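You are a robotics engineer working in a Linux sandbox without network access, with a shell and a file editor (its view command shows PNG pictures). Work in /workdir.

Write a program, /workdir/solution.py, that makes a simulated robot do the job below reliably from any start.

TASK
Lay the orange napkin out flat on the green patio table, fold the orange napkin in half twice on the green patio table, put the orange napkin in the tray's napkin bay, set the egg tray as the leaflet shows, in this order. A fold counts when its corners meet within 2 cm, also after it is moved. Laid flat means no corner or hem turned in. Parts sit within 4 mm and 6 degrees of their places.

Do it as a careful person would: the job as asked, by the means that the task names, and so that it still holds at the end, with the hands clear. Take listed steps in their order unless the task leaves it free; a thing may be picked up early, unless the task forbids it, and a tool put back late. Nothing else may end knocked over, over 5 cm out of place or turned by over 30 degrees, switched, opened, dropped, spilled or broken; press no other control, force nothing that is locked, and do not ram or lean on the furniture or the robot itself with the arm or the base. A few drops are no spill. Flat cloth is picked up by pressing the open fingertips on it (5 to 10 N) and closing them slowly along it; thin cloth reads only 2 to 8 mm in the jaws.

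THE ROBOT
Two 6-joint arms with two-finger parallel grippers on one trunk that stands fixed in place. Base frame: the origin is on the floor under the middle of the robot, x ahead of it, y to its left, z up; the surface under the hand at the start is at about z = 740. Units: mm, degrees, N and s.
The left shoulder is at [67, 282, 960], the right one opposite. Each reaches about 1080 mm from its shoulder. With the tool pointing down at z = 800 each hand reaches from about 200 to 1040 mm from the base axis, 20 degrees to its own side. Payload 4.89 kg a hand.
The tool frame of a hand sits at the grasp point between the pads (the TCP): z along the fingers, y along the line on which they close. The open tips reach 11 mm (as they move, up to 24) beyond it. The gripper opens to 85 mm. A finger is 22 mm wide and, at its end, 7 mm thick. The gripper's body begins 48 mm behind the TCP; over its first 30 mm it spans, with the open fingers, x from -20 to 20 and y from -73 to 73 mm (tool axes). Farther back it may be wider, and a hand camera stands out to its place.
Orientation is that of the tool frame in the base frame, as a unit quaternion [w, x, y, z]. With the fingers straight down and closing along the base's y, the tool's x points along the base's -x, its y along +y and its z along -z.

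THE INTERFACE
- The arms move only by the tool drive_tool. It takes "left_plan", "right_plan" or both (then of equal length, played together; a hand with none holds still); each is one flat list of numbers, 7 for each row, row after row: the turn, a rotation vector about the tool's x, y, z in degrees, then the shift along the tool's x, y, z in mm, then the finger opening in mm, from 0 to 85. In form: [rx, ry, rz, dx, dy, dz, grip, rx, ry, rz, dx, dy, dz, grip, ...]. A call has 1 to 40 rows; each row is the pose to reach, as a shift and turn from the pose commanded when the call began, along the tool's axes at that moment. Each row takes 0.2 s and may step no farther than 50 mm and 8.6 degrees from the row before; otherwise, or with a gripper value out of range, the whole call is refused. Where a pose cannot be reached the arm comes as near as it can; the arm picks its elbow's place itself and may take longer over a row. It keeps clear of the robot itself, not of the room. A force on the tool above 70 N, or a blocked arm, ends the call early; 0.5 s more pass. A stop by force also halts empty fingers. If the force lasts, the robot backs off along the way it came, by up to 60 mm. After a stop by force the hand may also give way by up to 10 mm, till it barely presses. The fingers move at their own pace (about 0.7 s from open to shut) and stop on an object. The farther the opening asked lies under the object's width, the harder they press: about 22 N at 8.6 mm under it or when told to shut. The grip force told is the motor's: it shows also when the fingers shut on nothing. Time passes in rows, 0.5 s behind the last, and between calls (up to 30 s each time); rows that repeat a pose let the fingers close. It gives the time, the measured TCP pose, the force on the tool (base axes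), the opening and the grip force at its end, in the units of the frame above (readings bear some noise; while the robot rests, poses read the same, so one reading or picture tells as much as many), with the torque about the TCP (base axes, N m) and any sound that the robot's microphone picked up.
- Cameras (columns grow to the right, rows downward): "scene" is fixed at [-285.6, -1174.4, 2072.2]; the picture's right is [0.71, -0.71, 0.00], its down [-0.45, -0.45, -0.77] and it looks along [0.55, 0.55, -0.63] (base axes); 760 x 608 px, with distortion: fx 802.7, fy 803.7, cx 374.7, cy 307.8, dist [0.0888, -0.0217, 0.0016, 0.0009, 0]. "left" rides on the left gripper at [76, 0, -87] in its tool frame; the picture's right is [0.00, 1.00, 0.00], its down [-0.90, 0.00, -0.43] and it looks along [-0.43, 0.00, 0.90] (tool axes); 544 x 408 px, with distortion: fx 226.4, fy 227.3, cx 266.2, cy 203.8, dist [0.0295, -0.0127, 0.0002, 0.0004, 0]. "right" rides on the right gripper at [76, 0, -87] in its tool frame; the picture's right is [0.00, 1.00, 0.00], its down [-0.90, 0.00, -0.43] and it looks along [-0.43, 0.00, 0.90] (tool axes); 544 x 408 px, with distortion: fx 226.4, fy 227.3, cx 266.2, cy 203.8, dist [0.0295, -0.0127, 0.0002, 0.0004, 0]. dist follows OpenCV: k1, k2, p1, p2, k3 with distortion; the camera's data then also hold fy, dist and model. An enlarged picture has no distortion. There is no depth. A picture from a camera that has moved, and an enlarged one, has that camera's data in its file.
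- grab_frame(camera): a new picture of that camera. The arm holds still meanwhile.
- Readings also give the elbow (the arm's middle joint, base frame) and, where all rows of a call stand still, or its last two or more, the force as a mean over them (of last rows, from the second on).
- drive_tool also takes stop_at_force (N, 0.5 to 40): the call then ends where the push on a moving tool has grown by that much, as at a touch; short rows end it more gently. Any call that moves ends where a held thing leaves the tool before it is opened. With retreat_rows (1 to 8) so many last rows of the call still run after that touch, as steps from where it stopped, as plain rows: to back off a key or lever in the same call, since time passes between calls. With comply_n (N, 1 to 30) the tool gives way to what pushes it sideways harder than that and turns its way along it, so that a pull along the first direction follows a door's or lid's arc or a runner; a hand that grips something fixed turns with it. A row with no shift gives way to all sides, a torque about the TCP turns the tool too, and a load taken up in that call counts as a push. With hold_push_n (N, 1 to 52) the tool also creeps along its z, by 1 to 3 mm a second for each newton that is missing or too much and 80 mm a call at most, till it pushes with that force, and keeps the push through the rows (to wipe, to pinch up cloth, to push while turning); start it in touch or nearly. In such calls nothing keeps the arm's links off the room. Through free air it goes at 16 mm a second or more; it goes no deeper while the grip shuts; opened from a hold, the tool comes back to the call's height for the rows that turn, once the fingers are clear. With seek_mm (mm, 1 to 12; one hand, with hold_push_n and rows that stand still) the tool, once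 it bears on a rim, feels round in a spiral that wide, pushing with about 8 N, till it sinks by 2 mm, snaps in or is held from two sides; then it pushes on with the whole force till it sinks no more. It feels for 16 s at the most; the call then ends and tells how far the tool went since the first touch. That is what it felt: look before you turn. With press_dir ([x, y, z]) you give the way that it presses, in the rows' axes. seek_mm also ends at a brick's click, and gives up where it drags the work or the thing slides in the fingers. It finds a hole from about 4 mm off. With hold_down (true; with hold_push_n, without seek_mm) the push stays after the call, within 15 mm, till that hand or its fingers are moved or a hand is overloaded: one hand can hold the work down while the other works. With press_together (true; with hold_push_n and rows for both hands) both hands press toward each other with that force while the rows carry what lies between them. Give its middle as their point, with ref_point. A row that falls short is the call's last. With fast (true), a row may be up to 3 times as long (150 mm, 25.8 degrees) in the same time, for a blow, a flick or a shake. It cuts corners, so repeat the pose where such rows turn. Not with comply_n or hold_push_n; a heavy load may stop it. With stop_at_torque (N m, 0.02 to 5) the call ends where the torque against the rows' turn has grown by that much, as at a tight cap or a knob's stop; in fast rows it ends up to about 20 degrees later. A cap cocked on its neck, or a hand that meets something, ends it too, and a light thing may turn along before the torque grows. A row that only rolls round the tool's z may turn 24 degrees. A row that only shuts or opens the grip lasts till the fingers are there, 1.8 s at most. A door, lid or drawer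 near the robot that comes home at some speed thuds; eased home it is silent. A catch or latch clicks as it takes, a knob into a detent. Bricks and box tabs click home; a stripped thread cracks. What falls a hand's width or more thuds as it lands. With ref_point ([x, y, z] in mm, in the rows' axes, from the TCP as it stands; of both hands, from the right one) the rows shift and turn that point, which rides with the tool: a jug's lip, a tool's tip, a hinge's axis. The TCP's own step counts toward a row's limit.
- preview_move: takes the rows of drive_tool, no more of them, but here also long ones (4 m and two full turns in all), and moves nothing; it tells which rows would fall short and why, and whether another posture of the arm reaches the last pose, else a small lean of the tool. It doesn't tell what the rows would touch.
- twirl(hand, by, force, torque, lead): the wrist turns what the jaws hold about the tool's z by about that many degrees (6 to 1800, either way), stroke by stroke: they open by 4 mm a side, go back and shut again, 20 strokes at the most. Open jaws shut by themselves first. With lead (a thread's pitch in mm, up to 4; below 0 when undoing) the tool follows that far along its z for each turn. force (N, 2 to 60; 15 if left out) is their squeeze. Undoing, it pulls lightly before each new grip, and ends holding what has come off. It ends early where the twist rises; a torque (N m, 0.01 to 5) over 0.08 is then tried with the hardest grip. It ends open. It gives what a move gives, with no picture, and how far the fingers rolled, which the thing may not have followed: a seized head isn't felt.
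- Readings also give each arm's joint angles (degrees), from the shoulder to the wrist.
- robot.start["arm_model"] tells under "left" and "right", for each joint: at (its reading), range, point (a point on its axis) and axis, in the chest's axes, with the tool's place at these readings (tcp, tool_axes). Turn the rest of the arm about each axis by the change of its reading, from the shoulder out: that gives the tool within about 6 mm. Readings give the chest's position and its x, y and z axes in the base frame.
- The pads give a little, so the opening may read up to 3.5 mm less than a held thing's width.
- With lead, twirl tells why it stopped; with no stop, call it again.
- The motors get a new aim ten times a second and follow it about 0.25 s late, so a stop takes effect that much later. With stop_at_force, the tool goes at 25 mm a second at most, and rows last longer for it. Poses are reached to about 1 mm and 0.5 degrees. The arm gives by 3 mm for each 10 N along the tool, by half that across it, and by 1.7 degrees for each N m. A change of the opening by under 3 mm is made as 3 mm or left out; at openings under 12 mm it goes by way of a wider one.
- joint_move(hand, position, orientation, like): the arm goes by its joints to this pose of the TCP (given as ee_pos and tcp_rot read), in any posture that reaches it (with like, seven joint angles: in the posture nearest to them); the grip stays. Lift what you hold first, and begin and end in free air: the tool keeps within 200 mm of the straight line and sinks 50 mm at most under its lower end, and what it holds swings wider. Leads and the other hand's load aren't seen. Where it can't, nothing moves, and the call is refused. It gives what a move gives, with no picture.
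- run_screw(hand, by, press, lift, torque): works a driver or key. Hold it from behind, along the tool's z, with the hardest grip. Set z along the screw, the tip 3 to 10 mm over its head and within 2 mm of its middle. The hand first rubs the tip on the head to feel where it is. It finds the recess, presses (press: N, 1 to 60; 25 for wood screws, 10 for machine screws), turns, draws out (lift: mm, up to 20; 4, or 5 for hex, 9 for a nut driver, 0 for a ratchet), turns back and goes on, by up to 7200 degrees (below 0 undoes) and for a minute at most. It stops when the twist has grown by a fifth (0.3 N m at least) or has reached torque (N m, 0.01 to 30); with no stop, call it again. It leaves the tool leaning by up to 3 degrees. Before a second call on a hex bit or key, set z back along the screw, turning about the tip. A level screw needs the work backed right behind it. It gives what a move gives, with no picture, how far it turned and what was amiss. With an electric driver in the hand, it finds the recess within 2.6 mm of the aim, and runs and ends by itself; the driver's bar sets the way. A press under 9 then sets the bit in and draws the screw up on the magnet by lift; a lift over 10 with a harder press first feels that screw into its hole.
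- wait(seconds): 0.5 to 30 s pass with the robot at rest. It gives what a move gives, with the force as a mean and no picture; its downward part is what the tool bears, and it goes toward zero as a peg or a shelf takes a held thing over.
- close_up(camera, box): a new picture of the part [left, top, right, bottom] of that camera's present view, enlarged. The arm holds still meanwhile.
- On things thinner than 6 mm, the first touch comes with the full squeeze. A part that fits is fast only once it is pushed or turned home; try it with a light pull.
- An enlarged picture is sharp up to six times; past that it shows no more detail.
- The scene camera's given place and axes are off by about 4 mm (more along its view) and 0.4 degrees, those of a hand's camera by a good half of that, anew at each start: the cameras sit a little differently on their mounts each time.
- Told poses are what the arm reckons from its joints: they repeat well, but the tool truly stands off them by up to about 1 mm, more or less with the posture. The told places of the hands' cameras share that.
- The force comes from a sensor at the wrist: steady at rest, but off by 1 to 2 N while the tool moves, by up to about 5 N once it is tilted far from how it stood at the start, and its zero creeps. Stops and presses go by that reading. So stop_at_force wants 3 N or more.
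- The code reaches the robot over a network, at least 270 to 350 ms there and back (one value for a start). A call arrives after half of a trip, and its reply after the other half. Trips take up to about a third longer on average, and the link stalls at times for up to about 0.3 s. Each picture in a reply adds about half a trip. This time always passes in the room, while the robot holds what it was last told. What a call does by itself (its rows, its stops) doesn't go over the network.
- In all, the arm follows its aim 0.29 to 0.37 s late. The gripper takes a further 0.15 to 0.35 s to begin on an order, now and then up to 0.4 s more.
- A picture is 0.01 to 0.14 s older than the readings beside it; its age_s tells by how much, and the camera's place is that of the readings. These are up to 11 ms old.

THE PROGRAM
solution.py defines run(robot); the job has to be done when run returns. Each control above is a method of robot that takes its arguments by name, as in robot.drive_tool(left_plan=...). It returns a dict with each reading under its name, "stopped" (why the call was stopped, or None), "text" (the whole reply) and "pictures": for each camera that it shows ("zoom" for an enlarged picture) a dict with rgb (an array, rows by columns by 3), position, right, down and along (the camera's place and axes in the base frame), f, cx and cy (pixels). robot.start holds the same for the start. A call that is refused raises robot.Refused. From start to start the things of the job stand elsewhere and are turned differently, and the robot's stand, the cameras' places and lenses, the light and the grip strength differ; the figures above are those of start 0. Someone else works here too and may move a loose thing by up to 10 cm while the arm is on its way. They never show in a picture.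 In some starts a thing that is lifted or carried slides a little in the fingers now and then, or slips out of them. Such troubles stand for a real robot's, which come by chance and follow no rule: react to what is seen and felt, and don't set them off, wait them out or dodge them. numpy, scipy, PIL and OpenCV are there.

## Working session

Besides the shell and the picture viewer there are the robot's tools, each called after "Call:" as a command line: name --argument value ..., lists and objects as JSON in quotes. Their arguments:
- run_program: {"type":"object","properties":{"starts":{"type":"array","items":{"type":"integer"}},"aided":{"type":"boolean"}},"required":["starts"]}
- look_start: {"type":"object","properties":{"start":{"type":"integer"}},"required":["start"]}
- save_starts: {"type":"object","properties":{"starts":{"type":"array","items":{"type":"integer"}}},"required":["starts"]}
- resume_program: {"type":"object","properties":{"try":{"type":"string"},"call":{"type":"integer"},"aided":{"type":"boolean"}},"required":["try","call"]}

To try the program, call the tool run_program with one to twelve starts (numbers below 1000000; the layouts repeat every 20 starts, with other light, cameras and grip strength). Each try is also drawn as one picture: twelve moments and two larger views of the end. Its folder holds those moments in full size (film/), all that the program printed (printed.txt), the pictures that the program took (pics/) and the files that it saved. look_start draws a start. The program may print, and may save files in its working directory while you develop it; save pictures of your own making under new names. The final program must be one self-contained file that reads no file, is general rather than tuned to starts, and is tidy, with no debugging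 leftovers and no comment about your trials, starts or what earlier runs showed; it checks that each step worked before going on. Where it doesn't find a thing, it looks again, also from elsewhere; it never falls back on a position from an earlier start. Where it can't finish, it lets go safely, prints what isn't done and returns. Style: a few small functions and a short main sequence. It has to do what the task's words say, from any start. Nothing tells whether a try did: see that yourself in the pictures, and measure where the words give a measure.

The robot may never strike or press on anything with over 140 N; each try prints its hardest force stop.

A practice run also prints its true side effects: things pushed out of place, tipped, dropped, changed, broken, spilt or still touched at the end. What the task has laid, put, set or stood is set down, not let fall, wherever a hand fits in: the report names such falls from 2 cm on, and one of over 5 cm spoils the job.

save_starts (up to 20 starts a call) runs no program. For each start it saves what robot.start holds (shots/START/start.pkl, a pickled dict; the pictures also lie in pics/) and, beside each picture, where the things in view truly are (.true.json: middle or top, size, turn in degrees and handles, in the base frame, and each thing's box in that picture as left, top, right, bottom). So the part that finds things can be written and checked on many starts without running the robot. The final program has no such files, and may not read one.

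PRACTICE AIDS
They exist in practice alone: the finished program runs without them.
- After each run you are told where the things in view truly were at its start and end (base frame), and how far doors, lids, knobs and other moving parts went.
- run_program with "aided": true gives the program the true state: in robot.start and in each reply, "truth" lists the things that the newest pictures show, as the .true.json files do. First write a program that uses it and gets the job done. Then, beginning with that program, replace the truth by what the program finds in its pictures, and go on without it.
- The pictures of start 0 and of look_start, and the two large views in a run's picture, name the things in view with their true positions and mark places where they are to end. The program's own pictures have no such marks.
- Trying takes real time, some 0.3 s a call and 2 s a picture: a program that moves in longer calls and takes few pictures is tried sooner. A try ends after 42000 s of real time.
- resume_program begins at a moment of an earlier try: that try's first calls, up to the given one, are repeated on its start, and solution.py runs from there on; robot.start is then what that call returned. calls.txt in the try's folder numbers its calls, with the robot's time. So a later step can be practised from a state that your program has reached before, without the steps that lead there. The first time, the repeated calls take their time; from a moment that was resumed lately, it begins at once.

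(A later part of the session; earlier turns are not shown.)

```bash
cd /workdir && wc -l src/*.py && cat src/a_base.py
```

```text
  340 src/a_base.py
  142 src/b_site.py
  314 src/c_cloth.py
  186 src/d_fold.py
   46 src/dev.py
  357 src/e_parts.py
   26 src/f_main.py
 1411 total
"""Lay the napkin flat, fold it twice, put it in the tray's bay and set the egg tray."""
import itertools
import math

import cv2
import numpy as np
from scipy.ndimage import maximum_filter1d
from scipy.optimize import least_squares
from scipy.spatial.transform import Rotation

LEFT, RIGHT = "left", "right"
HANDS = (LEFT, RIGHT)
SIDE = {LEFT: 1, RIGHT: -1}
OTHER = {LEFT: RIGHT, RIGHT: LEFT}
TABLE_Z = 740.0
OPEN = 85.0
CRAMPED = 640.0  # with more reach than this to spare, an arm is folded up as far as it goes
UP = np.array([0.0, 0.0, 1.0])
EDGE_SAMPLES = 90


class Unfinished(Exception):
    """A step of the job could not be done."""


# ---------------------------------------------------------------- geometry

def unit(v):
    return np.asarray(v, float) / max(np.linalg.norm(v), 1e-9)


def heading(v):
    return math.degrees(math.atan2(v[1], v[0]))


def direction(degrees):
    return np.array([math.cos(math.radians(degrees)), math.sin(math.radians(degrees))])


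def across(v):
    return np.array([-v[1], v[0]])


def at(xy, z):
    return np.insert(np.asarray(xy, float)[..., :2], 2, z, axis=-1)


def dist(a, b):
    return float(np.linalg.norm(np.asarray(a, float)[:2] - np.asarray(b, float)[:2]))


def tool(yaw=0.0, lean=0.0, toward=0.0):
    """Fingers down, then leaning their tips toward a heading. At yaw 0 they close along y, with the camera behind."""
    tilt = Rotation.from_rotvec(at(lean * direction(toward - 90), 0), degrees=True)
    return tilt * Rotation.from_euler("z", yaw, degrees=True) * Rotation.from_quat([0, 1, 0, 0])


def leaning(yaw, lean):
    """The same, with the lean as a level vector in degrees."""
    return tool(yaw, float(np.linalg.norm(lean)), heading(lean))


def wrapped(degrees):
    return (degrees + 180) % 360 - 180


def closing_yaw(line, near):
    """The yaw nearest to `near` at which the fingers close along `line`."""
    return (heading(line) - near) % 180 - 90 + near


def tip_length(opening):
    """How far the fingertips stand beyond the TCP."""
    return math.sqrt(57.15 ** 2 - (opening / 2 - 5.5) ** 2) - 32.5


def by_tip(tip, rotation, grip=None, opening=0.0):
    """The pose that brings the fingertips to a point."""
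    return tip - tip_length(opening) * rotation.apply(UP), rotation, grip


def arm_base(hand):
    return np.array([60.0, 420.0 * SIDE[hand], 960.0])


def spare_reach(hand, position, rotation=None):
    """By how many mm the arm could stretch beyond this pose."""
    fingers = -UP if rotation is None else rotation.apply(UP)
    wrist = np.asarray(position, float) - 242 * fingers - arm_base(hand)
    radius = max(np.linalg.norm(wrist[:2]), 140.0)
    out = at(direction(heading(wrist) + SIDE[hand] * math.degrees(math.asin(130 / radius))), 0)
    forward = unit(np.cross(np.cross(out, UP), fingers))
    return 812 - math.hypot((wrist - 100 * forward) @ out, (wrist - 100 * forward)[2])


# ---------------------------------------------------------------- motion

class Arms:
    """Moves the hands through poses in the base frame and keeps the newest readings."""

    def __init__(self, robot):
        self.robot = robot
        self.reading = robot.start
        self.grip = {h: 0.0 if self.reading[h + "_grasp_force"] > 3 else min(OPEN, self.width(h)) for h in HANDS}
        self.mount = {h: mount_of(robot.start, h) for h in HANDS}
        self.mount_error = {h: np.zeros(3) for h in HANDS}
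        self.green = {h: table_colour(robot.start["pictures"][h]["rgb"]) for h in HANDS}

    def position(self, hand):
        return np.array(self.reading[hand + "_ee_pos"], float)

    def rotation(self, hand):
        return Rotation.from_quat(np.roll(self.reading[hand + "_tcp_rot"], -1))

    def width(self, hand):
        return self.reading[hand + "_width"]

    def holds(self, hand):
        return self.grip[hand] < self.width(hand) - 1.0

    def load(self, hand):
        """The force on a hand and its torque about the TCP in N mm."""
        return np.array([self.reading[hand + "_contact_force"], 1000 * np.array(self.reading[hand + "_moment"])])

    def move(self, *stops, step=45.0, rest=0, **options):
        """Go through stops {hand: (position, rotation, grip)}, None keeping a value. Tells why it stopped early."""
        hands = [h for h in HANDS if any(h in stop for stop in stops)]
        now = {h: (self.position(h), self.rotation(h), self.grip[h]) for h in hands}
        rows = {h: [] for h in hands}
        for stop in stops:
            aim = {h: [old if new is None else new for new, old in zip(stop.get(h, now[h]), now[h])] for h in hands}
            turn = {h: self.blend(now[h][1], aim[h][1]) for h in hands}
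            count = math.ceil(max(max(np.linalg.norm(aim[h][0] - now[h][0]) / step, turn[h][1] / 7.5, 1) for h in hands))
            for h, k in itertools.product(hands, range(1, count + 1)):
                a = k / count
                rows[h].append((now[h][0] + a * (aim[h][0] - now[h][0]), turn[h][0](a), now[h][2] + a * (aim[h][2] - now[h][2])))
            now = aim
        return self.play({h: r + r[-1:] * rest for h, r in rows.items()}, **options)

    @staticmethod
    def blend(start, end):
        """A blend of two orientations whose yaw never passes the wrist's end stop, and its length in degrees."""
        def split(rotation):
            lean = Rotation.align_vectors([rotation.apply(UP)], [-UP])[0]
            return np.array([*lean.as_rotvec(degrees=True)[:2], heading(-(lean.inv() * rotation).apply([1, 0, 0]))])
        a, b = split(start), split(end)

        def blend(t):
            x, y, yaw = a + t * (b - a)
            return Rotation.from_rotvec([x, y, 0], degrees=True) * tool(yaw)
        steps = [(blend(t / 8).inv() * blend((t + 1) / 8)).magnitude() for t in range(8)]
        return blend, math.degrees(8 * max(steps))

    def play(self, rows, **options):
        """Drive the rows {hand: [(position, rotation, grip), ...]} as they are."""
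        for first in range(0, len(next(iter(rows.values()))), 40):
            plans = {}
            for hand, poses in rows.items():
                origin, back = self.position(hand), self.rotation(hand).inv()
                if first and np.linalg.norm(poses[first - 1][0] - origin) > 4:
                    return "fell short"
                plans[hand + "_plan"] = [float(v) for p, r, g in poses[first:first + 40]
                                         for v in (*(back * r).as_rotvec(degrees=True), *back.apply(p - origin), np.clip(g, 0, OPEN))]
            self.reading = self.robot.drive_tool(**plans, **options)
            for hand in rows:
                self.grip[hand] = plans[hand + "_plan"][-1]
            if self.reading["stopped"]:
                return self.reading["stopped"]
        return None

    def go(self, hand, position=None, rotation=None, grip=None, **options):
        return self.move({hand: (position, rotation, grip)}, **options)

    def bring(self, hand, pose):
        """Move one hand to a pose while the other makes way."""
        return self.move({hand: pose, OTHER[hand]: park_pose(OTHER[hand])})

    def picture(self, hand, points=None):
        """A picture from a hand's camera, enlarged round the points if any are given."""
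        rotation = self.rotation(hand)
        if points is None:
            view = self.robot.grab_frame(camera=hand)["pictures"][hand]
        else:
            size = np.array(self.mount[hand]["rgb"].shape[1::-1])
            pixels = project(self.mount[hand], rotation.inv().apply(points - self.position(hand)))
            low, high = np.clip(pixels.min(0), 0, size - 20), np.clip(pixels.max(0), 20, size)
            view = self.robot.close_up(camera=hand, box=[int(v) for v in (*low, *np.maximum(high, low + 20))])["pictures"]["zoom"]
        return {**view, "position": view["position"] - rotation.apply(self.mount_error[hand]), "green": self.green[hand]}


# ---------------------------------------------------------------- pictures

def mount_of(reading, hand):
    """A hand camera's data in the frame of its tool."""
    view = reading["pictures"][hand]
    back = Rotation.from_quat(np.roll(reading[hand + "_tcp_rot"], -1)).inv()
    axes = {key: back.apply(np.array(view[key])) for key in ("right", "down", "along")}
    return {**view, **axes, "position": back.apply(view["position"] - np.array(reading[hand + "_ee_pos"]))}


def project(view, points):
    """The pixels at which points of the base frame show."""
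    offset = np.asarray(points, float) - view["position"]
    depth = np.maximum(offset @ view["along"], 1.0)
    x, y = np.clip(offset @ view["right"] / depth, -1.7, 1.7), np.clip(offset @ view["down"] / depth, -1.7, 1.7)
    if view.get("dist") is not None:
        k1, k2, p1, p2, k3 = view["dist"]
        r = x * x + y * y
        gain = 1 + r * (k1 + r * (k2 + r * k3))
        x, y = x * gain + 2 * p1 * x * y + p2 * (r + 2 * x * x), y * gain + p1 * (r + 2 * y * y) + 2 * p2 * x * y
    return np.stack([view["f"] * x + view["cx"], view.get("fy", view["f"]) * y + view["cy"]], -1)


def onto(view, points, z):
    """Where the lines of sight to points cross a level plane."""
    rays = points - view["position"]
    return view["position"][:2] + rays[..., :2] * (z - view["position"][2]) / rays[..., 2:]


def shades(rgb):
    """Red over green, blue over green and green itself, as logarithms."""
    red, green, blue = np.moveaxis(np.log(cv2.GaussianBlur(rgb.astype(np.float32), (0, 0), 0.7) + 4), -1, 0)
    return np.dstack([red - green, blue - green, green])


def table_colour(rgb):
    """The shades of the green table in a picture, which take in the camera's colour cast."""
    pixels = shades(rgb).reshape(-1, 3)
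    return np.median(pixels[(pixels[:, 0] < -0.07) & (pixels[:, 1] < 0.05) & (pixels[:, 2] > 3.8)], axis=0)


class Map:
    """A picture laid onto a level plane, rows along x and columns along y, its shades measured from the table's."""

    def __init__(self, view, low, high, z=TABLE_Z, cell=1.0):
        self.low, self.cell = np.array(low[:2], float), cell
        self.xy = np.stack(np.meshgrid(*(np.arange(low[i], high[i], cell) for i in (0, 1)), indexing="ij"), -1)
        pixels = project(view, np.dstack([self.xy, np.full(self.xy.shape[:2], z)])).astype(np.float32)
        self.seen = ((pixels > 1) & (pixels < np.array(view["rgb"].shape[1::-1]) - 2)).all(-1)
        self.red, self.blue, self.light = np.moveaxis(cv2.remap(shades(view["rgb"]), pixels, None, cv2.INTER_LINEAR) - view["green"], -1, 0)
        self.table = self.seen & (np.hypot(self.red, self.blue) < 0.12)
        if self.table.mean() > 0.1:
            self.light -= np.median(self.light[self.table])

    def outline(self, mask):
        contours = cv2.findContours(mask.astype(np.uint8), cv2.RETR_EXTERNAL, cv2.CHAIN_APPROX_NONE)[0]
        return self.low + self.cell * max(contours, key=cv2.contourArea)[:, 0, ::-1]

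    def filled(self, outline):
        cells = np.round(16 * (outline - self.low)[:, ::-1] / self.cell).astype(np.int32)
        return cv2.fillPoly(np.zeros(self.seen.shape, np.uint8), [cells], 1, shift=4) > 0

    def blobs(self, mask, least):
        """The outlines of the mask's pieces that cover at least so many square millimetres."""
        contours = cv2.findContours((mask & self.seen).astype(np.uint8), cv2.RETR_EXTERNAL, cv2.CHAIN_APPROX_NONE)[0]
        return [self.low + self.cell * c[::-1, 0, ::-1] for c in contours if cv2.contourArea(c) * self.cell ** 2 > least]

    def pieces(self, mask, neck):
        """The outlines of the mask's pieces. What is too long for one thing is cut apart at ever wider necks."""
        size = int(neck / self.cell) | 1
        for outline in self.blobs(mask, 170):
            cores = self.blobs(morph(self.filled(outline), cv2.MORPH_ERODE, size), 4) if box_of(outline)[2] > 70 and neck < 36 else []
            parts = [morph(self.filled(core), cv2.MORPH_DILATE, size) for core in cores]
            yield from [piece for part in parts for piece in self.pieces(part, neck + 8)] or [outline]


def area(outline):
    return cv2.contourArea(outline.astype(np.float32))


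def box_of(outline):
    """The middle of the smallest rectangle round an outline, its short and long side, and the long side's heading."""
    middle, (first, second), turn = cv2.minAreaRect(outline.astype(np.float32))
    return np.array(middle), min(first, second), max(first, second), turn + (90 if second > first else 0)


def morph(mask, operation, size):
    disc = cv2.getStructuringElement(cv2.MORPH_ELLIPSE, (size, size))
    return cv2.morphologyEx(mask.astype(np.uint8), operation, disc) > 0


def look_pose(arms, hand, target, height, yaw=0.0):
    """A pose in reach from which the camera has the target in the part of its view that the fingers leave free."""
    mount = arms.mount[hand]
    free = unit(mount["along"] - 0.3 * mount["down"])
    upright = tool(yaw, math.degrees(math.atan2(free[0], free[2])), yaw)
    for pull in range(0, 400, 20):
        eye = at(target[:2] + pull * unit(arm_base(hand)[:2] - target[:2]), target[2] + height)
        rotation = Rotation.align_vectors([unit(target - eye)], [upright.apply(free)])[0] * upright
        position = eye - rotation.apply(mount["position"])
        if spare_reach(hand, position, rotation) > 20:
            break
    return position, rotation, OPEN


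def park_pose(hand):
    return np.array([430.0, 480.0 * SIDE[hand], 1060.0]), tool(), OPEN


def box_points(low, high, z=TABLE_Z):
    return np.array([[x, y, z] for x in (low[0], high[0]) for y in (low[1], high[1])])


def hull_of(view, points):
    """The corners of a convex body's outline in a picture, with the outward normals and lengths of its sides."""
    pixels = project(view, points)
    corners = pixels[cv2.convexHull(pixels.astype(np.float32), returnPoints=False)[:, 0]]
    sides = np.roll(corners, -1, 0) - corners
    lengths = np.linalg.norm(sides, axis=1)
    return corners, sides[:, ::-1] * [1, -1] / np.maximum(lengths, 1e-9)[:, None], lengths


def edges_near(view, image, points, span):
    """The sharpest changes of colour within a span of pixels of a convex body's outline, all round it."""
    corners, normals, lengths = hull_of(view, points)
    run = np.r_[0, lengths.cumsum()]
    places = np.linspace(0, run[-1], EDGE_SAMPLES, endpoint=False)
    spots = np.stack([np.interp(places, run, np.r_[c, c[0]]) for c in corners.T], -1)
    offsets = np.arange(-span - 1, span + 1.01, 0.25)[:, None]
    lines = spots[:, None] + offsets * normals[np.searchsorted(run, places, "right") - 1, None]
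    colours = cv2.remap(image, lines.astype(np.float32), None, cv2.INTER_CUBIC, borderMode=cv2.BORDER_REPLICATE)
    steps = np.linalg.norm(colours[:, 8:] - colours[:, :-8], axis=2)
    best = (steps * np.linspace(1, 2, steps.shape[1])).argmax(1)
    return lines[np.arange(len(lines)), best + 4][(steps.max(1) > 5) & (best > 0) & (best < steps.shape[1] - 1)]


def fit(view, body, start, spans):
    """The values for which body(values) has its outline on the picture's edges, and the share of the outline that has."""
    image = cv2.GaussianBlur(view["rgb"].astype(np.float32), (0, 0), 1.2)
    values = start = np.array(start, float)
    scale = view["f"] / np.linalg.norm(body(values).mean(0) - view["position"])
    for span in spans:
        edges = edges_near(view, image, body(values), span * scale)

        def misses(trial):
            corners, normals, _ = hull_of(view, body(trial))
            return np.r_[((edges[:, None] - corners) * normals).sum(-1).max(1) / scale, 0.05 * (trial - start)]
        result = least_squares(misses, values, bounds=(start - 28, start + 28), loss="cauchy", f_scale=0.2 * span, max_nfev=12)
        values = result.x
    return values, np.sum(np.abs(result.fun[:len(edges)]) < 0.4 * spans[-1]) / EDGE_SAMPLES
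```

```bash
cd /workdir && cat src/c_cloth.py
```

```text
# ---------------------------------------------------------------- seeing and holding the napkin

NAPKIN = 315.0
PINCHES = {1: (28, 0.0, 7), 2: (30, 1.7, 12), 4: (36, 2.1, 14)}  # layers: bite, drop of the outer fingertip, push
INSET = 16.0
CLEAR = 1.0


def cloth_in(plan, tray):
    """Where a map shows the napkin. Its paler hem counts only where it can't be the tray's wood."""
    orange = morph((plan.red > 0.55) & (plan.red - plan.blue > 0.85) & plan.seen, cv2.MORPH_OPEN, 5)
    hem = (plan.red - plan.blue > 0.42) & morph(orange, cv2.MORPH_DILATE, 25) & ~tray.covers(plan.xy, 6)
    return morph(morph(orange | hem, cv2.MORPH_CLOSE, 11), cv2.MORPH_ERODE, 3) & plan.seen


def napkin_in(plan, tray):
    """The napkin's outline on a map, anticlockwise, or None."""
    outlines = plan.blobs(cloth_in(plan, tray), 6000)
    if not outlines:
        return None
    outline = max(outlines, key=area)
    return outline if cv2.contourArea(outline.astype(np.float32), True) > 0 else outline[::-1]


def see_napkin(arms, site):
    """The napkin's outline from above. The right hand looks while the left one holds the napkin."""
    low, high = np.array([site.front - 25, site.lane - 260]), np.array([site.front + 450, site.lane + 220])
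    busy = arms.holds(LEFT)
    for hand, height, wider in ((RIGHT, 520, 0), (RIGHT, 600, 150)) if busy else ((LEFT, 520, 0), (RIGHT, 560, 150), (LEFT, 600, 300)):
        pose = look_pose(arms, hand, at((low + high) / 2 - [40 * busy, 70 * busy], TABLE_Z), height)
        arms.move({hand: pose}) if busy else arms.bring(hand, pose)
        view = arms.picture(hand, box_points(low - wider, high + wider))
        outline = napkin_in(Map(view, low - [35, 70 + wider], high + [70, 110 + wider]), site.tray)
        if outline is not None:
            return outline
    raise Unfinished("the napkin is not to be seen")


def turning(points):
    edges = np.roll(points, -1, 0) - points
    angles = np.degrees(np.arctan2(edges[:, 1], edges[:, 0]))
    return wrapped(angles - np.roll(angles, 1))


class Corner:
    """A corner of an outline: its point, and the directions and lengths of the edges that leave it."""

    def __init__(self, points, i):
        self.point = points[i]
        ends = [points[i - 1], points[(i + 1) % len(points)]]
        self.edges = [unit(end - self.point) for end in ends]
        self.lengths = [dist(end, self.point) for end in ends]
        self.angle = 180 - turning(points)[i]
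        self.out = unit(self.normal(0) + self.normal(1))
        self.square = math.exp(-((self.angle - 90) / 18) ** 2) * min(1, min(self.lengths) / 60)

    def normal(self, k):
        """The outward normal of edge k."""
        return across(self.edges[k]) * (-1 if k else 1)

    def on_edge(self, k, distance):
        return self.point + distance * self.edges[k], self.normal(k)


def corners_of(outline):
    """The outline's outward corners, without those at which it hardly bends."""
    points = cv2.approxPolyDP(outline.astype(np.float32), 4.0, True)[:, 0].astype(float)
    while len(points) > 4 and np.abs(turning(points)).min() < 20:
        points = np.delete(points, np.abs(turning(points)).argmin(), 0)
    return [corner for corner in (Corner(points, i) for i in range(len(points))) if corner.angle < 165]


class Sheet:
    """An outline taken as a rectangle: its axes, its sizes along them and its corners, keyed by their signs along the axes."""

    def __init__(self, outline):
        ahead = direction((box_of(outline)[3] + 45) % 90 - 45)
        self.outline, self.axes = outline, np.array([ahead, across(ahead)])
        local = outline @ self.axes.T
        low, high = local.min(0), local.max(0)
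        self.size, self.middle, self.area = high - low, (low + high) / 2 @ self.axes, area(outline)
        self.corners, self.blunt, self.gap = {}, {}, 0.0
        for signs in itertools.product((-1, 1), repeat=2):
            gaps = np.linalg.norm(local - np.where(np.array(signs) > 0, high, low), axis=1)
            corner = (local[gaps < gaps.min() + 35] * signs).max(0) * signs
            self.corners[signs] = corner @ self.axes
            self.gap = max(self.gap, gaps.min())
            self.blunt[signs] = np.linalg.norm(local - corner, axis=1).min()
        log('   sheet', rnd(self.size), 'area', round(self.area / NAPKIN ** 2, 3), 'gap', round(self.gap), 'blunt', rnd([*self.blunt.values()]), 'turn', round(heading(ahead)), [rnd(c) for c in self.corners.values()])

    def measures(self, size, within):
        """Whether it is a whole rectangle of this size."""
        return max(*np.abs(self.size - size), self.gap / 2, *self.blunt.values()) < within and self.area > np.prod(np.array(size) - 0.7 * within)

    def spot(self, signs, axis, inset=INSET):
        """A point near a corner, on the edge that faces along an axis, and that edge's outward normal."""
        return self.corners[signs] - inset * signs[1 - axis] * self.axes[1 - axis], signs[axis] * self.axes[axis]

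    def tip(self, signs):
        """A corner's tip and the direction in which it points."""
        out = unit(np.array(signs) @ self.axes)
        return self.corners[signs] - 5 * out, out


def pinning(grip, bite, drop, width, height):
    """The pose with the inner fingertip a bite inside the grip's edge, and the outer one lower than it by the drop."""
    point, normal, yaw = grip
    slope = drop / (max(width, 8) + 7)
    tip = at(point - (bite - width / 2) * normal, TABLE_Z + height + abs(slope) * (width / 2 + 7))
    return by_tip(tip, leaning(yaw, -math.degrees(slope) * normal), width, width)


def touch_down(arms, hands, pose):
    """Lower the hands through pose(hand, height) till each touches. Gives the heights."""
    if len(hands) > 1:
        arms.move({h: pose(h, 8) for h in hands}, step=5, stop_at_force=5)
    for hand in hands:
        arms.go(hand, *pose(hand, -6), step=4, stop_at_force=3.5)
    return {h: arms.position(h)[2] - pose(h, 0)[0][2] for h in hands}


def pinch(arms, grips, layers=1, deeper=0):
    """For {hand: (point on the edge, outward normal, yaw)}: pin the cloth with one fingertip and draw the other up to it.
    On several layers the tool is leant till both fingers bear alike: the outer one then catches the lowest layer."""
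    bite, drop, push = np.add(PINCHES[layers], (deeper, 0, 0)).tolist()
    opening = bite + 8

    def pose(hand, height, width=opening):
        return pinning(grips[hand], bite, drop, width, height)
    arms.move(*({h: pose(h, height) for h in grips} for height in (130, 36)), rest=3 * (layers > 1))
    unloaded = {h: arms.load(h) for h in grips}
    floor = touch_down(arms, grips, pose)
    if max(floor.values()) > 16:
        return False
    for hand in [*grips] * 5 if layers > 1 else ():
        arms.play({hand: [pose(hand, floor[hand])] * 6}, hold_push_n=push)
        (force, torque), normal = arms.load(hand) - unloaded[hand], at(grips[hand][1], 0)
        outward = (torque @ np.cross(normal, UP) - 22 * force @ normal) / max(force[2], 3)
        log('   level', round(drop, 2), round(outward), rnd(force, 1))
        if -6 < outward < 13:
            break
        drop += np.clip((4 - outward) / 40, -0.7, 0.7)
        floor[hand] = arms.position(hand)[2] - pose(hand, 0)[0][2]
    widths = [*np.linspace(opening, 0, 9 if layers == 1 else 13)[1:], 0]
    arms.play({h: [pose(h, floor[h], w) for w in widths] for h in grips}, hold_push_n=push)
    arms.move({h: (arms.position(h) + 1.5 * UP, None, None) for h in grips}, rest=2)
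    return all(map(arms.holds, grips))


def stroke(arms, spots, span=54):
    """For {hand: (point on the edge, outward normal)}: pin the cloth with one fingertip and sweep the other out to that edge.
    What is turned up lies down, and no layer is dragged along."""
    def pose(hand, height, width=14):
        return pinning((*spots[hand], closing_yaw(spots[hand][1], -75 * SIDE[hand])), span, -CLEAR, width, height)
    arms.move({**{h: park_pose(h) for h in HANDS}, **{h: pose(h, 130) for h in spots}}, {h: pose(h, 30) for h in spots})
    floor = touch_down(arms, spots, pose)
    widths = [14, 14, *range(14, span - 3, 4), span - 3, span - 3]
    arms.play({h: [pose(h, floor[h], w) for w in widths] for h in spots}, hold_push_n=6)
    arms.move({h: (arms.position(h) + 130 * UP, None, None) for h in spots})


def let_go(arms, site):
    """Free the hands. What still hangs from them is first laid down on the table."""
    def release(hands):
        if hands:
            low = {h: (at(arms.position(h), min(arms.position(h)[2], TABLE_Z + 80)) if arms.holds(h) else None, None, None) for h in hands}
            high = {h: (at(arms.position(h), max(arms.position(h)[2], LOOK_Z)), None, None) for h in hands}
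            arms.move(low, {h: (None, None, 40) for h in hands}, high, step=30)
            arms.move({h: park_pose(h) for h in hands})
    hanging = [h for h in HANDS if arms.holds(h) and arms.position(h)[2] > TABLE_Z + 170]
    release([h for h in HANDS if h not in hanging and arms.grip[h] < 50])
    if hanging:
        arms.move(*({h: (np.array([site.front + x, site.lane + 130 * SIDE[h] * (len(hanging) - 1), z]), None, None) for h in hanging}
                    for x, z in ((110, 1130), (130, 1000), (270, TABLE_Z + 50))), step=30)
    release(hanging)


# ---------------------------------------------------------------- laying the napkin flat

def take_corner(arms, site, outline, hint, missed):
    """With the left hand, pinch the tip of the napkin that looks most like one of its own corners. Notes a miss."""
    def handy(corner):
        free = not site.tray.covers(corner.point, 30) or np.abs(site.tray.axes @ (corner.point - site.tray.bay)).max() < BAY_HALF - 15
        return free and spare_reach(LEFT, at(corner.point, 880)) > 5 and corner.point[0] > site.front + 5

    def merit(corner):
        near = 0 if hint is None else 1.5 * math.exp(-dist(corner.point, hint) / 30)
        tried = sum(dist(corner.point, point) < 25 for point in missed)
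        return corner.square + near - 0.6 * tried + (180 - corner.angle + dist(corner.point, outline.mean(0))) / 300
    corner = max(filter(handy, corners_of(outline)), key=merit, default=None)
    point, out = (corner.point, corner.out) if corner else (outline.mean(0) + [0, 14], direction(90))
    taken = pinch(arms, {LEFT: (point, out, closing_yaw(out, 0))}, deeper=min(12 * len(missed), 24))
    missed.append(point)
    return taken


def lay_tail(arms, site, yaw, short=False):
    """Hang the napkin from the left hand and draw it out to the left, so that its farthest corner trails. Gives that corner."""
    def pose(out, height, lean):
        return {LEFT: by_tip(np.array([site.front + 125, site.lane + out, TABLE_Z + height]), tool(yaw, lean, -90))}
    arms.move({LEFT: (arms.position(LEFT) + 60 * UP, None, None), RIGHT: park_pose(RIGHT)}, pose(20, 400, 35), pose(-20, 500, 50), step=35)
    arms.move(pose(-170, 500, 55), step=25, rest=4)
    path = ((-150, 330, 55), (0, 170, 45), (140, 60, 35)) if short else ((-150, 460, 55), (110, 290, 45), (330, 120, 35))
    arms.move(*(pose(*stop) for stop in path), step=25)
    return min(corners_of(see_napkin(arms, site)), key=lambda c: c.point[1]) if arms.holds(LEFT) else None


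def lay_across(arms, site, rotations, span, beyond):
    """Hang the napkin between both hands, draw it taut and drag it over the table's front edge to so far beyond its spot."""
    def poses(x, z, width):
        points = {h: np.array([x, site.lane + SIDE[h] * width / 2, z]) for h in HANDS}
        rise = next(r for r in range(0, 400, 10) if all(spare_reach(h, points[h] + r * UP, rotations[h]) < CRAMPED - 40 for h in HANDS))
        return {h: (points[h] + rise * UP, rotations[h], None) for h in HANDS}
    front, end = site.front, site.spread[0] + beyond
    arms.move({h: (arms.position(h) + 60 * UP, None, None) for h in HANDS}, poses(front + 110, 1090, span - 25), step=35)
    if not all(map(arms.holds, HANDS)):
        return False
    taut = arms.move(poses(front + 110, 1090, span + 14), step=4, stop_at_force=3)
    span = dist(arms.position(LEFT), arms.position(RIGHT)) - (6 if taut else 10)
    path = ((front - 45, 1085), (front - 45, 960), (front + 20, 840), (front + 90, 815), (end - 60, 800), (end, TABLE_Z + 32))
    return all(map(arms.holds, HANDS)) and not arms.move(*(poses(x, z, span) for x, z in path), step=28) and all(map(arms.holds, HANDS))


def slide_off(arms, hands):
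    """Open the hands that hold the far hem low over the table and draw them on, so that the hem falls flat."""
    path = ((0, 0, 0), (30, 0, 6), (36, 25 if len(hands) == 1 else 0, 100))
    arms.move(*({h: (arms.position(h) + shift, None, 30) for h in hands} for shift in path), step=30)


def spread_from_corner(arms, site):
    """With one corner in the left hand, find its neighbour and lay the napkin out by the two. Gives a corner that it saw."""
    for yaw in (0, -125):
        tail = lay_tail(arms, site, yaw)
        if tail is None:
            return None
        log('   tail', rnd(tail.point), round(tail.angle), rnd(tail.lengths), round(dist(tail.point, arms.position(LEFT))))
        length = dist(tail.point, arms.position(LEFT))
        if length < 260:
            tail = lay_tail(arms, site, yaw, short=True)
            return tail and tail.point
        if abs(tail.angle - 90) < 30 or length < 310:
            break
    if abs(tail.angle - 90) > 30 or length < 335:
        return tail.point
    far = int(tail.edges[1][0] > tail.edges[0][0])
    point, normal = tail.on_edge(far, min(75, tail.lengths[far] - 5))
    helper = closing_yaw(normal, 0)
    if not pinch(arms, {RIGHT: (point, normal, helper)}):
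        return tail.point
    if not lay_across(arms, site, {LEFT: tool(yaw, 30, -90), RIGHT: tool(helper, 20, 90)}, 350, 90):
        return None
    slide_off(arms, [RIGHT])
    corner = min(corners_of(see_napkin(arms, site)), key=lambda c: c.point[0])
    log('   neighbour', rnd(corner.point), round(corner.angle), rnd(corner.lengths), round(dist(corner.point, arms.position(LEFT))))
    point, normal = corner.on_edge(int(corner.edges[1][1] > corner.edges[0][1]), INSET)
    if not pinch(arms, {RIGHT: (point, normal, closing_yaw(normal, 45))}):
        return corner.point
    if lay_across(arms, site, {LEFT: tool(-90 if yaw else 90, 30, -90), RIGHT: tool(90)}, 272, 130):
        slide_off(arms, HANDS)
    return None


def near_hem(sheet):
    """The left and the right end of the napkin's near hem if that shows whole, or None."""
    if sheet.measures((NAPKIN - 10, NAPKIN), 32):
        return sheet.corners[-1, 1], sheet.corners[-1, -1]
    near = sorted(corners_of(sheet.outline), key=lambda c: c.point[0])[:2]
    if abs(dist(near[0].point, near[1].point) - NAPKIN) < 14 and min(c.square for c in near) > 0.6:
        return sorted((c.point for c in near), key=lambda point: -point[1])
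    return None


def spread_by_hem(arms, site, left, right):
    """Lay the napkin out by the ends of its near hem. That turns it over, and what was tucked under comes on top."""
    along = unit(left - right)
    grips = {h: (end - SIDE[h] * INSET * along, across(along), closing_yaw(across(along), -90 * SIDE[h]))
             for h, end in ((LEFT, left), (RIGHT, right))}
    if pinch(arms, grips) and lay_across(arms, site, {h: tool(-90 * SIDE[h]) for h in HANDS}, 282, 130):
        slide_off(arms, HANDS)


def smooth(arms, site, sheet):
    """Stroke the far hem outward, and then each corner that is not sharp. Gives the sheet as it then lies."""
    ahead = sheet.axes[0]
    hem = {h: sheet.spot((-1, SIDE[h]), 0, 13)[0] + NAPKIN * ahead for h in HANDS}
    stroke(arms, {h: (hem[h], ahead) for h in HANDS})
    sheet = Sheet(see_napkin(arms, site))
    blunt = [signs for signs, gap in sheet.blunt.items() if gap > 8]
    for signs in blunt:
        stroke(arms, {LEFT if signs[1] > 0 else RIGHT: sheet.tip(signs)})
    return Sheet(see_napkin(arms, site)) if blunt else sheet


def flatten(arms, site, hint=None):
    """Lay the napkin out flat in its lane, beginning at a corner near the hint. Gives the sheet."""
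    missed, turned = [], 0
    for _ in range(20):
        let_go(arms, site)
        sheet = Sheet(see_napkin(arms, site))
        if sheet.measures((NAPKIN - 10, NAPKIN), 28) and dist(sheet.middle, site.spread) < 32:
            sheet = smooth(arms, site, sheet)
            if sheet.measures((NAPKIN + 2, NAPKIN + 2), 12) and sheet.area > 0.975 * NAPKIN ** 2:
                return sheet
        hem = near_hem(sheet)
        turned = turned + 1 if hem and turned < 3 else 0
        if turned:
            spread_by_hem(arms, site, *hem)
        elif take_corner(arms, site, sheet.outline, hint, missed):
            hint = spread_from_corner(arms, site)
            if arms.holds(LEFT) or arms.grip[LEFT]:
                missed.clear()
    raise Unfinished("the napkin does not lie flat")
```

```bash
cd /workdir && cat src/d_fold.py src/f_main.py src/dev.py e15.py
```

```text
# ---------------------------------------------------------------- folding the napkin

HALF = NAPKIN / 2
FOLD_TOLERANCE = 14.0
ATTEMPTS = 4
ARC = (0.22, 0.22)


def flap(layers):
    """How far inside an edge the fingertips are when they hold it."""
    return PINCHES[layers][0] - (7 if layers == 1 else 3)


def see_corner(arms, site, hand, sheet, signs):
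    """Where a corner of the sheet lies now, or None if the table is bare there."""
    corner = sheet.corners[signs]
    plan = Map(arms.picture(hand, box_points(corner - 55, corner + 55)), corner - 38, corner + 38)
    points = plan.xy[cloth_in(plan, site.tray)] @ sheet.axes.T * signs
    found = points[points.sum(1) > points.sum(1).max() - 30].max(0) * signs @ sheet.axes if len(points) > 200 else None
    log('   corner', hand, signs, len(points), None if found is None else (rnd(found), rnd(found - corner)))
    return found


class Fold:
    """The bringing of the sheet's edge that faces along an axis onto the opposite one.
    Each hand has its side of that edge, how far from the corner it grips and lands, and a sideways lean."""

    def __init__(self, sheet, axis, layers, plans):
        self.sheet, self.layers, self.normal = sheet, layers, sheet.axes[axis]
        self.starts, self.ends, self.grips, self.targets, self.splay = {}, {}, {}, {}, {}
        for hand, (side, grips, lands, yaw, splay) in plans.items():
            self.starts[hand], self.ends[hand] = ((side, end) if axis else (end, side) for end in (1, -1))
            self.grips[hand] = (*sheet.spot(self.starts[hand], axis, grips), closing_yaw(self.normal, yaw))
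            self.targets[hand] = sheet.spot(self.ends[hand], axis, lands)[0] + flap(layers) * self.normal
            self.splay[hand] = splay * sheet.axes[1 - axis]

    def pose(self, hand, degrees, lean=0):
        """A hand's pose so far along the arc, its fingers leaning more and more with the cloth."""
        point, normal, yaw = self.grips[hand]
        start, end = point - (flap(self.layers) + 6) * normal, self.targets[hand]
        cos, sin = direction(degrees)
        height = 7 + 3 * self.layers * min(1, degrees / 45) + dist(start, end) * (ARC[0] * (1 - abs(cos)) + ARC[1] * sin)
        tip = at((start + end) / 2 + cos * (start - end) / 2, TABLE_Z + height)
        return by_tip(tip, leaning(yaw, self.splay[hand] + lean * np.clip((degrees - 45) / 105, 0, 1) * normal))

    def swing(self, arms, first, last):
        """Go along the arc. Gives whether both hands still hold the cloth."""
        leans = {h: next((lean for lean in (36, 30, 24) if spare_reach(h, *self.pose(h, 180, lean)[:2]) < CRAMPED), 18) for h in HANDS}
        steps = np.linspace(first, last, abs(last - first) // 15 + 1)[1:]
        arms.move(*({h: self.pose(h, degrees, leans[h]) for h in HANDS} for degrees in steps), step=20)
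        return all(map(arms.holds, HANDS))

    def turn_over(self, arms, site):
        """Lift the pinched edge and put it back if a layer stays behind; else lay it on the corners where they lie by then."""
        if not self.swing(arms, 0, 45) or any(see_corner(arms, site, h, self.sheet, self.starts[h]) is not None for h in HANDS):
            self.swing(arms, 15, 0)
            return
        if self.swing(arms, 45, 135):
            for hand, signs in self.ends.items():
                corner = see_corner(arms, site, hand, self.sheet, signs)
                if corner is not None and dist(corner, self.sheet.corners[signs]) < 30:
                    self.targets[hand] += corner - self.sheet.corners[signs]
            self.swing(arms, 135, 180)
        slip_off(arms, HANDS)


def slip_off(arms, hands, opening=22):
    """Raise the upper finger and draw both off the cloth along their length."""
    def path(hand):
        closing, along = arms.rotation(hand).apply([[0, 1, 0], [0, 0, 1]])
        opened = arms.position(hand) + (opening - 14) / 2 * np.sign(closing[2]) * closing
        return [opened] * 2 + [opened - 30 * along + rise * UP for rise in (-5, 35, 85)]
    paths = {h: path(h) for h in hands}
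    arms.move({h: (paths[h][0], None, opening) for h in hands}, rest=2)
    arms.move(*({h: (paths[h][k], None, None) for h in hands} for k in range(1, 5)), step=20)


def first_fold(arms, site, sheet):
    """Bring the far hem onto the near one."""
    fold = Fold(sheet, 0, 1, {h: (SIDE[h], INSET + 2, INSET - 1, -90 * SIDE[h], 0) for h in HANDS})
    if pinch(arms, fold.grips):
        fold.turn_over(arms, site)


def second_fold(arms, site, sheet):
    """Bring the left end onto the right one. The hand at the near corner leans back to make room for the other."""
    near = RIGHT if sheet.middle[1] > 105 else LEFT
    far = OTHER[near]
    fold = Fold(sheet, 1, 2, {near: (-1, 24, 25, 0, 31), far: (1, 24, 20, 0, 0)})
    arms.go(far, *park_pose(far))
    if pinch(arms, {near: fold.grips[near]}, 2):
        arms.move({near: (arms.position(near) + 6 * UP, None, None)}, {near: fold.pose(near, 3)})
        arms.go(far, *pinning(fold.grips[far], 30, 0, 38, 130))
        corner, (point, *rest) = see_corner(arms, site, far, sheet, (1, 1)), fold.grips[far]
        if corner is not None:
            fold.grips[far] = point + corner - sheet.corners[1, 1], *rest
        if pinch(arms, {far: fold.grips[far]}, 2):
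            fold.turn_over(arms, site)


def carry_to_bay(arms, site, sheet):
    """Take the folded napkin by its closed corner and draw it over the tray's rim into the bay, so low that its layers stay put."""
    def pose(xy, height, lean, course):
        return {LEFT: by_tip(at(xy, TABLE_Z + height), tool(course - 90, lean, course + 180))}
    point, out = sheet.tip((1, 1))
    if not pinch(arms, {LEFT: (point, out, closing_yaw(out, -45))}, 4):
        return
    start, end, course = arms.position(LEFT)[:2], site.tray.spot((122, 57)), heading(site.tray.axes[0]) + 52
    rim, *last = (end - back * direction(course) for back in (240, 170, 90, 35))
    path = [(start + 30 * unit(rim - start), 50, 20, 60), ((start + rim) / 2 + [0, 30], 60, 20, 75), (rim, 65, 20, 60)]
    path = path * (dist(start, end) > 290) + [stop for stop in zip(last, (75, 65, 40), (20, 20, 25), [course] * 3)
                                              if dist(stop[0], end) < dist(start, end) - 20]
    arms.move(pose(start, max(25, arms.position(LEFT)[2] - TABLE_Z), 5, heading(out)), *(pose(*stop) for stop in path), pose(end, 22, 25, course), step=19)
    slip_off(arms, [LEFT], 28)


def see_bay(arms, site):
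    """The sheet as it shows from above the bay, or from above its lane if it isn't there. Notes anew where the tray is."""
    low, high = site.tray.bay - 250, site.tray.bay + 150
    arms.bring(LEFT, look_pose(arms, LEFT, at(site.tray.bay - [25, 0], TRAY_FLOOR_Z), 420))
    view = arms.picture(LEFT, box_points(low, high))
    site.tray = tray_in(view) or site.tray
    outline = napkin_in(Map(view, low, high, TRAY_FLOOR_Z + 2), site.tray)
    return Sheet(see_napkin(arms, site) if outline is None or (outline < low + 4).any() else outline)


def smooth_fold(arms, sheet, axis):
    """Stroke the corners that a fold has brought on top outward."""
    corners = {RIGHT: (-1, -1)} if axis else {h: (-1, SIDE[h]) for h in HANDS}
    stroke(arms, {h: sheet.spot(signs, axis, 15) for h, signs in corners.items()}, 74)
    SNAP(arms)
    if axis:
        stroke(arms, {RIGHT: sheet.tip((-1, -1))})
    else:
        stroke(arms, {LEFT: sheet.spot((-1, 1), 0, HALF)}, 74)


def try_fold(arms, site, sheet, axis):
    """Make a fold, again if the sheet was left as it lay. Gives the sheet and whether the fold is good."""
    size = (HALF, HALF if axis else NAPKIN)
    for _ in range(4):
        (second_fold if axis else first_fold)(arms, site, sheet)
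        let_go(arms, site)
        before, sheet = sheet, Sheet(see_napkin(arms, site))
        if sheet.measures(size, 30):
            smooth_fold(arms, sheet, axis)
            sheet = Sheet(see_napkin(arms, site))
            return sheet, sheet.measures(size, FOLD_TOLERANCE)
        if not sheet.measures(before.size, 20) or dist(sheet.middle, before.middle) > 30:
            break
    return sheet, False


def try_bay(arms, site, sheet):
    """Put the folded napkin into the bay, again if it is left on the way. Gives the sheet and whether it lies there, still folded."""
    for _ in range(4):
        carry_to_bay(arms, site, sheet)
        let_go(arms, site)
        sheet = see_bay(arms, site)
        if not sheet.measures((HALF, HALF), FOLD_TOLERANCE):
            break
        if np.abs((sheet.outline - site.tray.bay) @ site.tray.axes.T).max() < BAY_HALF + 3:
            return sheet, True
    return sheet, False


def stow_once(arms, site, hint):
    """Lay the napkin flat, fold it twice and put it into the bay. Gives the sheet as it was last seen, and whether all went well."""
    sheet = flatten(arms, site, hint)
    for axis in (0, 1):
        sheet, folded = try_fold(arms, site, sheet, axis)
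        if not folded:
            return sheet, False
    return try_bay(arms, site, sheet)


def stow_napkin(arms, site):
    hint = None
    for _ in range(ATTEMPTS):
        sheet, done = stow_once(arms, site, hint)
        if done:
            return
        hint = sheet.corners[-1, -1]
    raise Unfinished("the napkin is not folded and in its bay")


# ---------------------------------------------------------------- the job

def leave(arms, site):
    """Set down whatever is still held and take the hands away."""
    for hand in HANDS:
        if arms.holds(hand) and arms.width(hand) > 10:
            arms.go(hand, at(arms.position(hand), TABLE_Z + 20), step=4, stop_at_force=3)
            withdraw(arms, hand, arms.width(hand) + 15)
    if site:
        let_go(arms, site)
    arms.move({h: park_pose(h) for h in HANDS})


def run(robot):
    arms, site = Arms(robot), None
    try:
        site = Site(arms)
        calibrate_left(arms, site)
        clear_lane(arms, site)
        stow_napkin(arms, site)
        set_tray(arms, site)
    except (Unfinished, robot.Refused) as trouble:
        print("Not finished:", trouble)
    leave(arms, site)


# ================= DEV
import time as _t, pickle as _pk
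_LOG = open('log.txt', 'a')
def log(*a): print(*a, file=_LOG, flush=True)
def truth(rep, name): return [t for t in rep.get('truth', []) if t['name'] == name]
def rnd(v, n=0): return np.round(np.array(v, float), n).tolist() if n else np.round(np.array(v, float)).astype(int).tolist()
class Spy:
    def __init__(s, r):
        s.r = r; s.start = dict(r.start); s.Refused = r.Refused; s.n = 0; s.limit = 1e9; s.t0 = _t.time(); s.last_truth = r.start; s.now = r.start
        if 'left_ee_pos' not in s.start: s.start.update({k: v for k, v in s.wait(seconds=0.5).items() if k != 'pictures'})
        if not all(c in (s.start.get('pictures') or {}) for c in ('left', 'right', 'scene')):
            pics = {}; tr = []
            for c in ('left', 'right', 'scene'):
                rep = s.grab_frame(camera=c); pics[c] = rep['pictures'][c]; tr += rep.get('truth') or []
            s.start['pictures'] = pics; s.start['truth'] = tr
    def __getattr__(s, name):
        def call(**kw):
            if _t.time() - s.t0 > s.limit: s.limit = 1e9; raise Unfinished('dev time limit')
            rep = getattr(s.r, name)(**kw); s.n += 1
            import sys
            f = sys._getframe(1); names = []
            while f and len(names) < 2:
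                if f.f_code.co_name not in ('play', 'move', 'go', 'picture', 'wrap', '<lambda>'): names.append(f.f_code.co_name)
                f = f.f_back
            if 'time' in rep:
                s.now = rep
                hs = [h for h in HANDS if h + '_plan' in kw] or HANDS
                log(f"#{s.n} {names[0]} t={rep['time']} r={_t.time()-s.t0:.0f}", *[f"{h[0].upper()}{rnd(rep[h+'_ee_pos'],1)} F{rnd(rep[h+'_contact_force'],1)} w{rep[h+'_width']} g{rep[h+'_grasp_force']}" for h in hs], ('STOP ' + rep['stopped'][:100].replace('the force on the tool changed by as much as was asked','touch').split('; the comm')[0].split('; the c')[0]) if rep['stopped'] else '',
                    *([str(rnd(truth(rep, 'orange napkin')[0]['own_corners']))] if truth(rep, 'orange napkin') and names[0] not in ('bring', 'release', 'withdraw', 'pick', 'carry', 'lower', 'seat', 'see_lean') else []), *([f"M{rnd(rep[h+'_moment'],2)}" for h in hs] if names[0] == 'pinch' else []),
                    *[l[:200] for l in rep['text'].split('\n') if not any(l.startswith(k) for k in ('time', 'left_', 'right_', 'chest', 'left joints', 'right joints', 'stopped'))])
            else:
                nap = truth(rep, 'orange napkin'); s.last_truth = rep
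                log(f"#{s.n} {names[0]} {name}", *([rnd(nap[0]['own_corners']), nap[0]['lies_open'], nap[0]['top_z']] if nap else []))
                for k, p in rep['pictures'].items():
                    near = [(t['name'], rnd(t['centre']), t.get('tilt'), t.get('yaw')) for t in rep.get('truth') or [] if 'tilt' in t and dist(t['centre'], p['position']) < 60]
                    if near and p['position'][2] < 1050: log('   TRUE', *near)
                    d = {a: b for a, b in p.items() if a != 'rgb'}; d['truth'] = rep.get('truth'); d['who'] = names; d['green'] = table_colour(s.start['pictures'][kw['camera']]['rgb']) if 'green' not in s.start and kw['camera'] in (s.start.get('pictures') or {}) else None; d['cam'] = kw.get('camera'); d['tcp'] = {h: (s.now[h + '_ee_pos'], s.now[h + '_tcp_rot']) for h in HANDS}
                    d['png'] = cv2.imencode('.png', np.ascontiguousarray(p['rgb'][..., ::-1]))[1].tobytes()
                    _pk.dump(d, open(f'v{s.n:03d}.pkl', 'wb'))
            return rep
        return call
def true_T(rep):
    for name, key, off in (('green patio table', 'top', (0, 0)), ('egg tray', 'centre', (-142, 338)), ("tray's napkin bay", 'top', (-81, 338))):
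        if truth(rep, name): return np.array([*(np.array(truth(rep, name)[0][key][:2]) - off), 740.0])
SIG={(661.4, 318.4, 1016.4): 0, (642.9, 143.5, 979.0): 1, (655.6, 328.9, 1056.8): 2, (672.7, 306.1, 1072.4): 3, (613.9, 310.4, 990.2): 4, (543.1, 138.9, 1015.9): 5, (552.1, 95.3, 1077.9): 6, (627.2, 311.7, 995.7): 7, (541.4, 351.0, 1037.6): 8, (686.5, 239.6, 998.1): 9, (615.8, 383.3, 997.6): 10, (530.6, 181.1, 1079.8): 11, (676.9, 254.5, 1052.2): 12, (554.4, 79.7, 1001.2): 13, (550.3, 231.7, 1052.6): 14, (576.0, 162.8, 1059.8): 15, (561.5, 323.3, 1031.6): 16, (645.3, 361.6, 1061.3): 17, (696.1, 243.6, 979.9): 18, (671.6, 174.3, 1019.0): 19}
FOLD_TOLERANCE=26.
STARTS=[12,2,16,18,5,9,13,10,1,4,7,8]
def SNAP(arms):
    arms.robot.grab_frame(camera='scene')
def close_views(arms,xy,z):
    arms.bring(LEFT,look_pose(arms,LEFT,at(xy,z),230)); arms.picture(LEFT,box_points(xy-110,xy+110,z))
def run(robot):
    global CLEAR
    s=SIG[min(SIG,key=lambda k:np.linalg.norm(np.array(k)-robot.start['left_ee_pos']))]
    i=STARTS.index(s); CLEAR=(0.6,1.6)[i%2]; log('start',s,CLEAR)
    robot=Spy(robot); arms=Arms(robot)
    site=Site(arms); calibrate_left(arms,site); clear_lane(arms,site)
    robot.limit=3900
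    try:
        sheet=flatten(arms,site)
        for axis in (0,1):
            sheet,ok=try_fold(arms,site,sheet,axis)
            if not ok: raise Unfinished('fold %d'%axis)
        close_views(arms,sheet.middle,744)
        sheet,ok=try_bay(arms,site,sheet); print(ok)
        close_views(arms,sheet.middle,750)
        stroke(arms,{LEFT:sheet.tip((-1,-1))}); sheet=see_bay(arms,site); close_views(arms,sheet.middle,750)
    except Unfinished as e: log('UNFINISHED',e); print(e)
    robot.limit=1e9; leave(arms,site)
```

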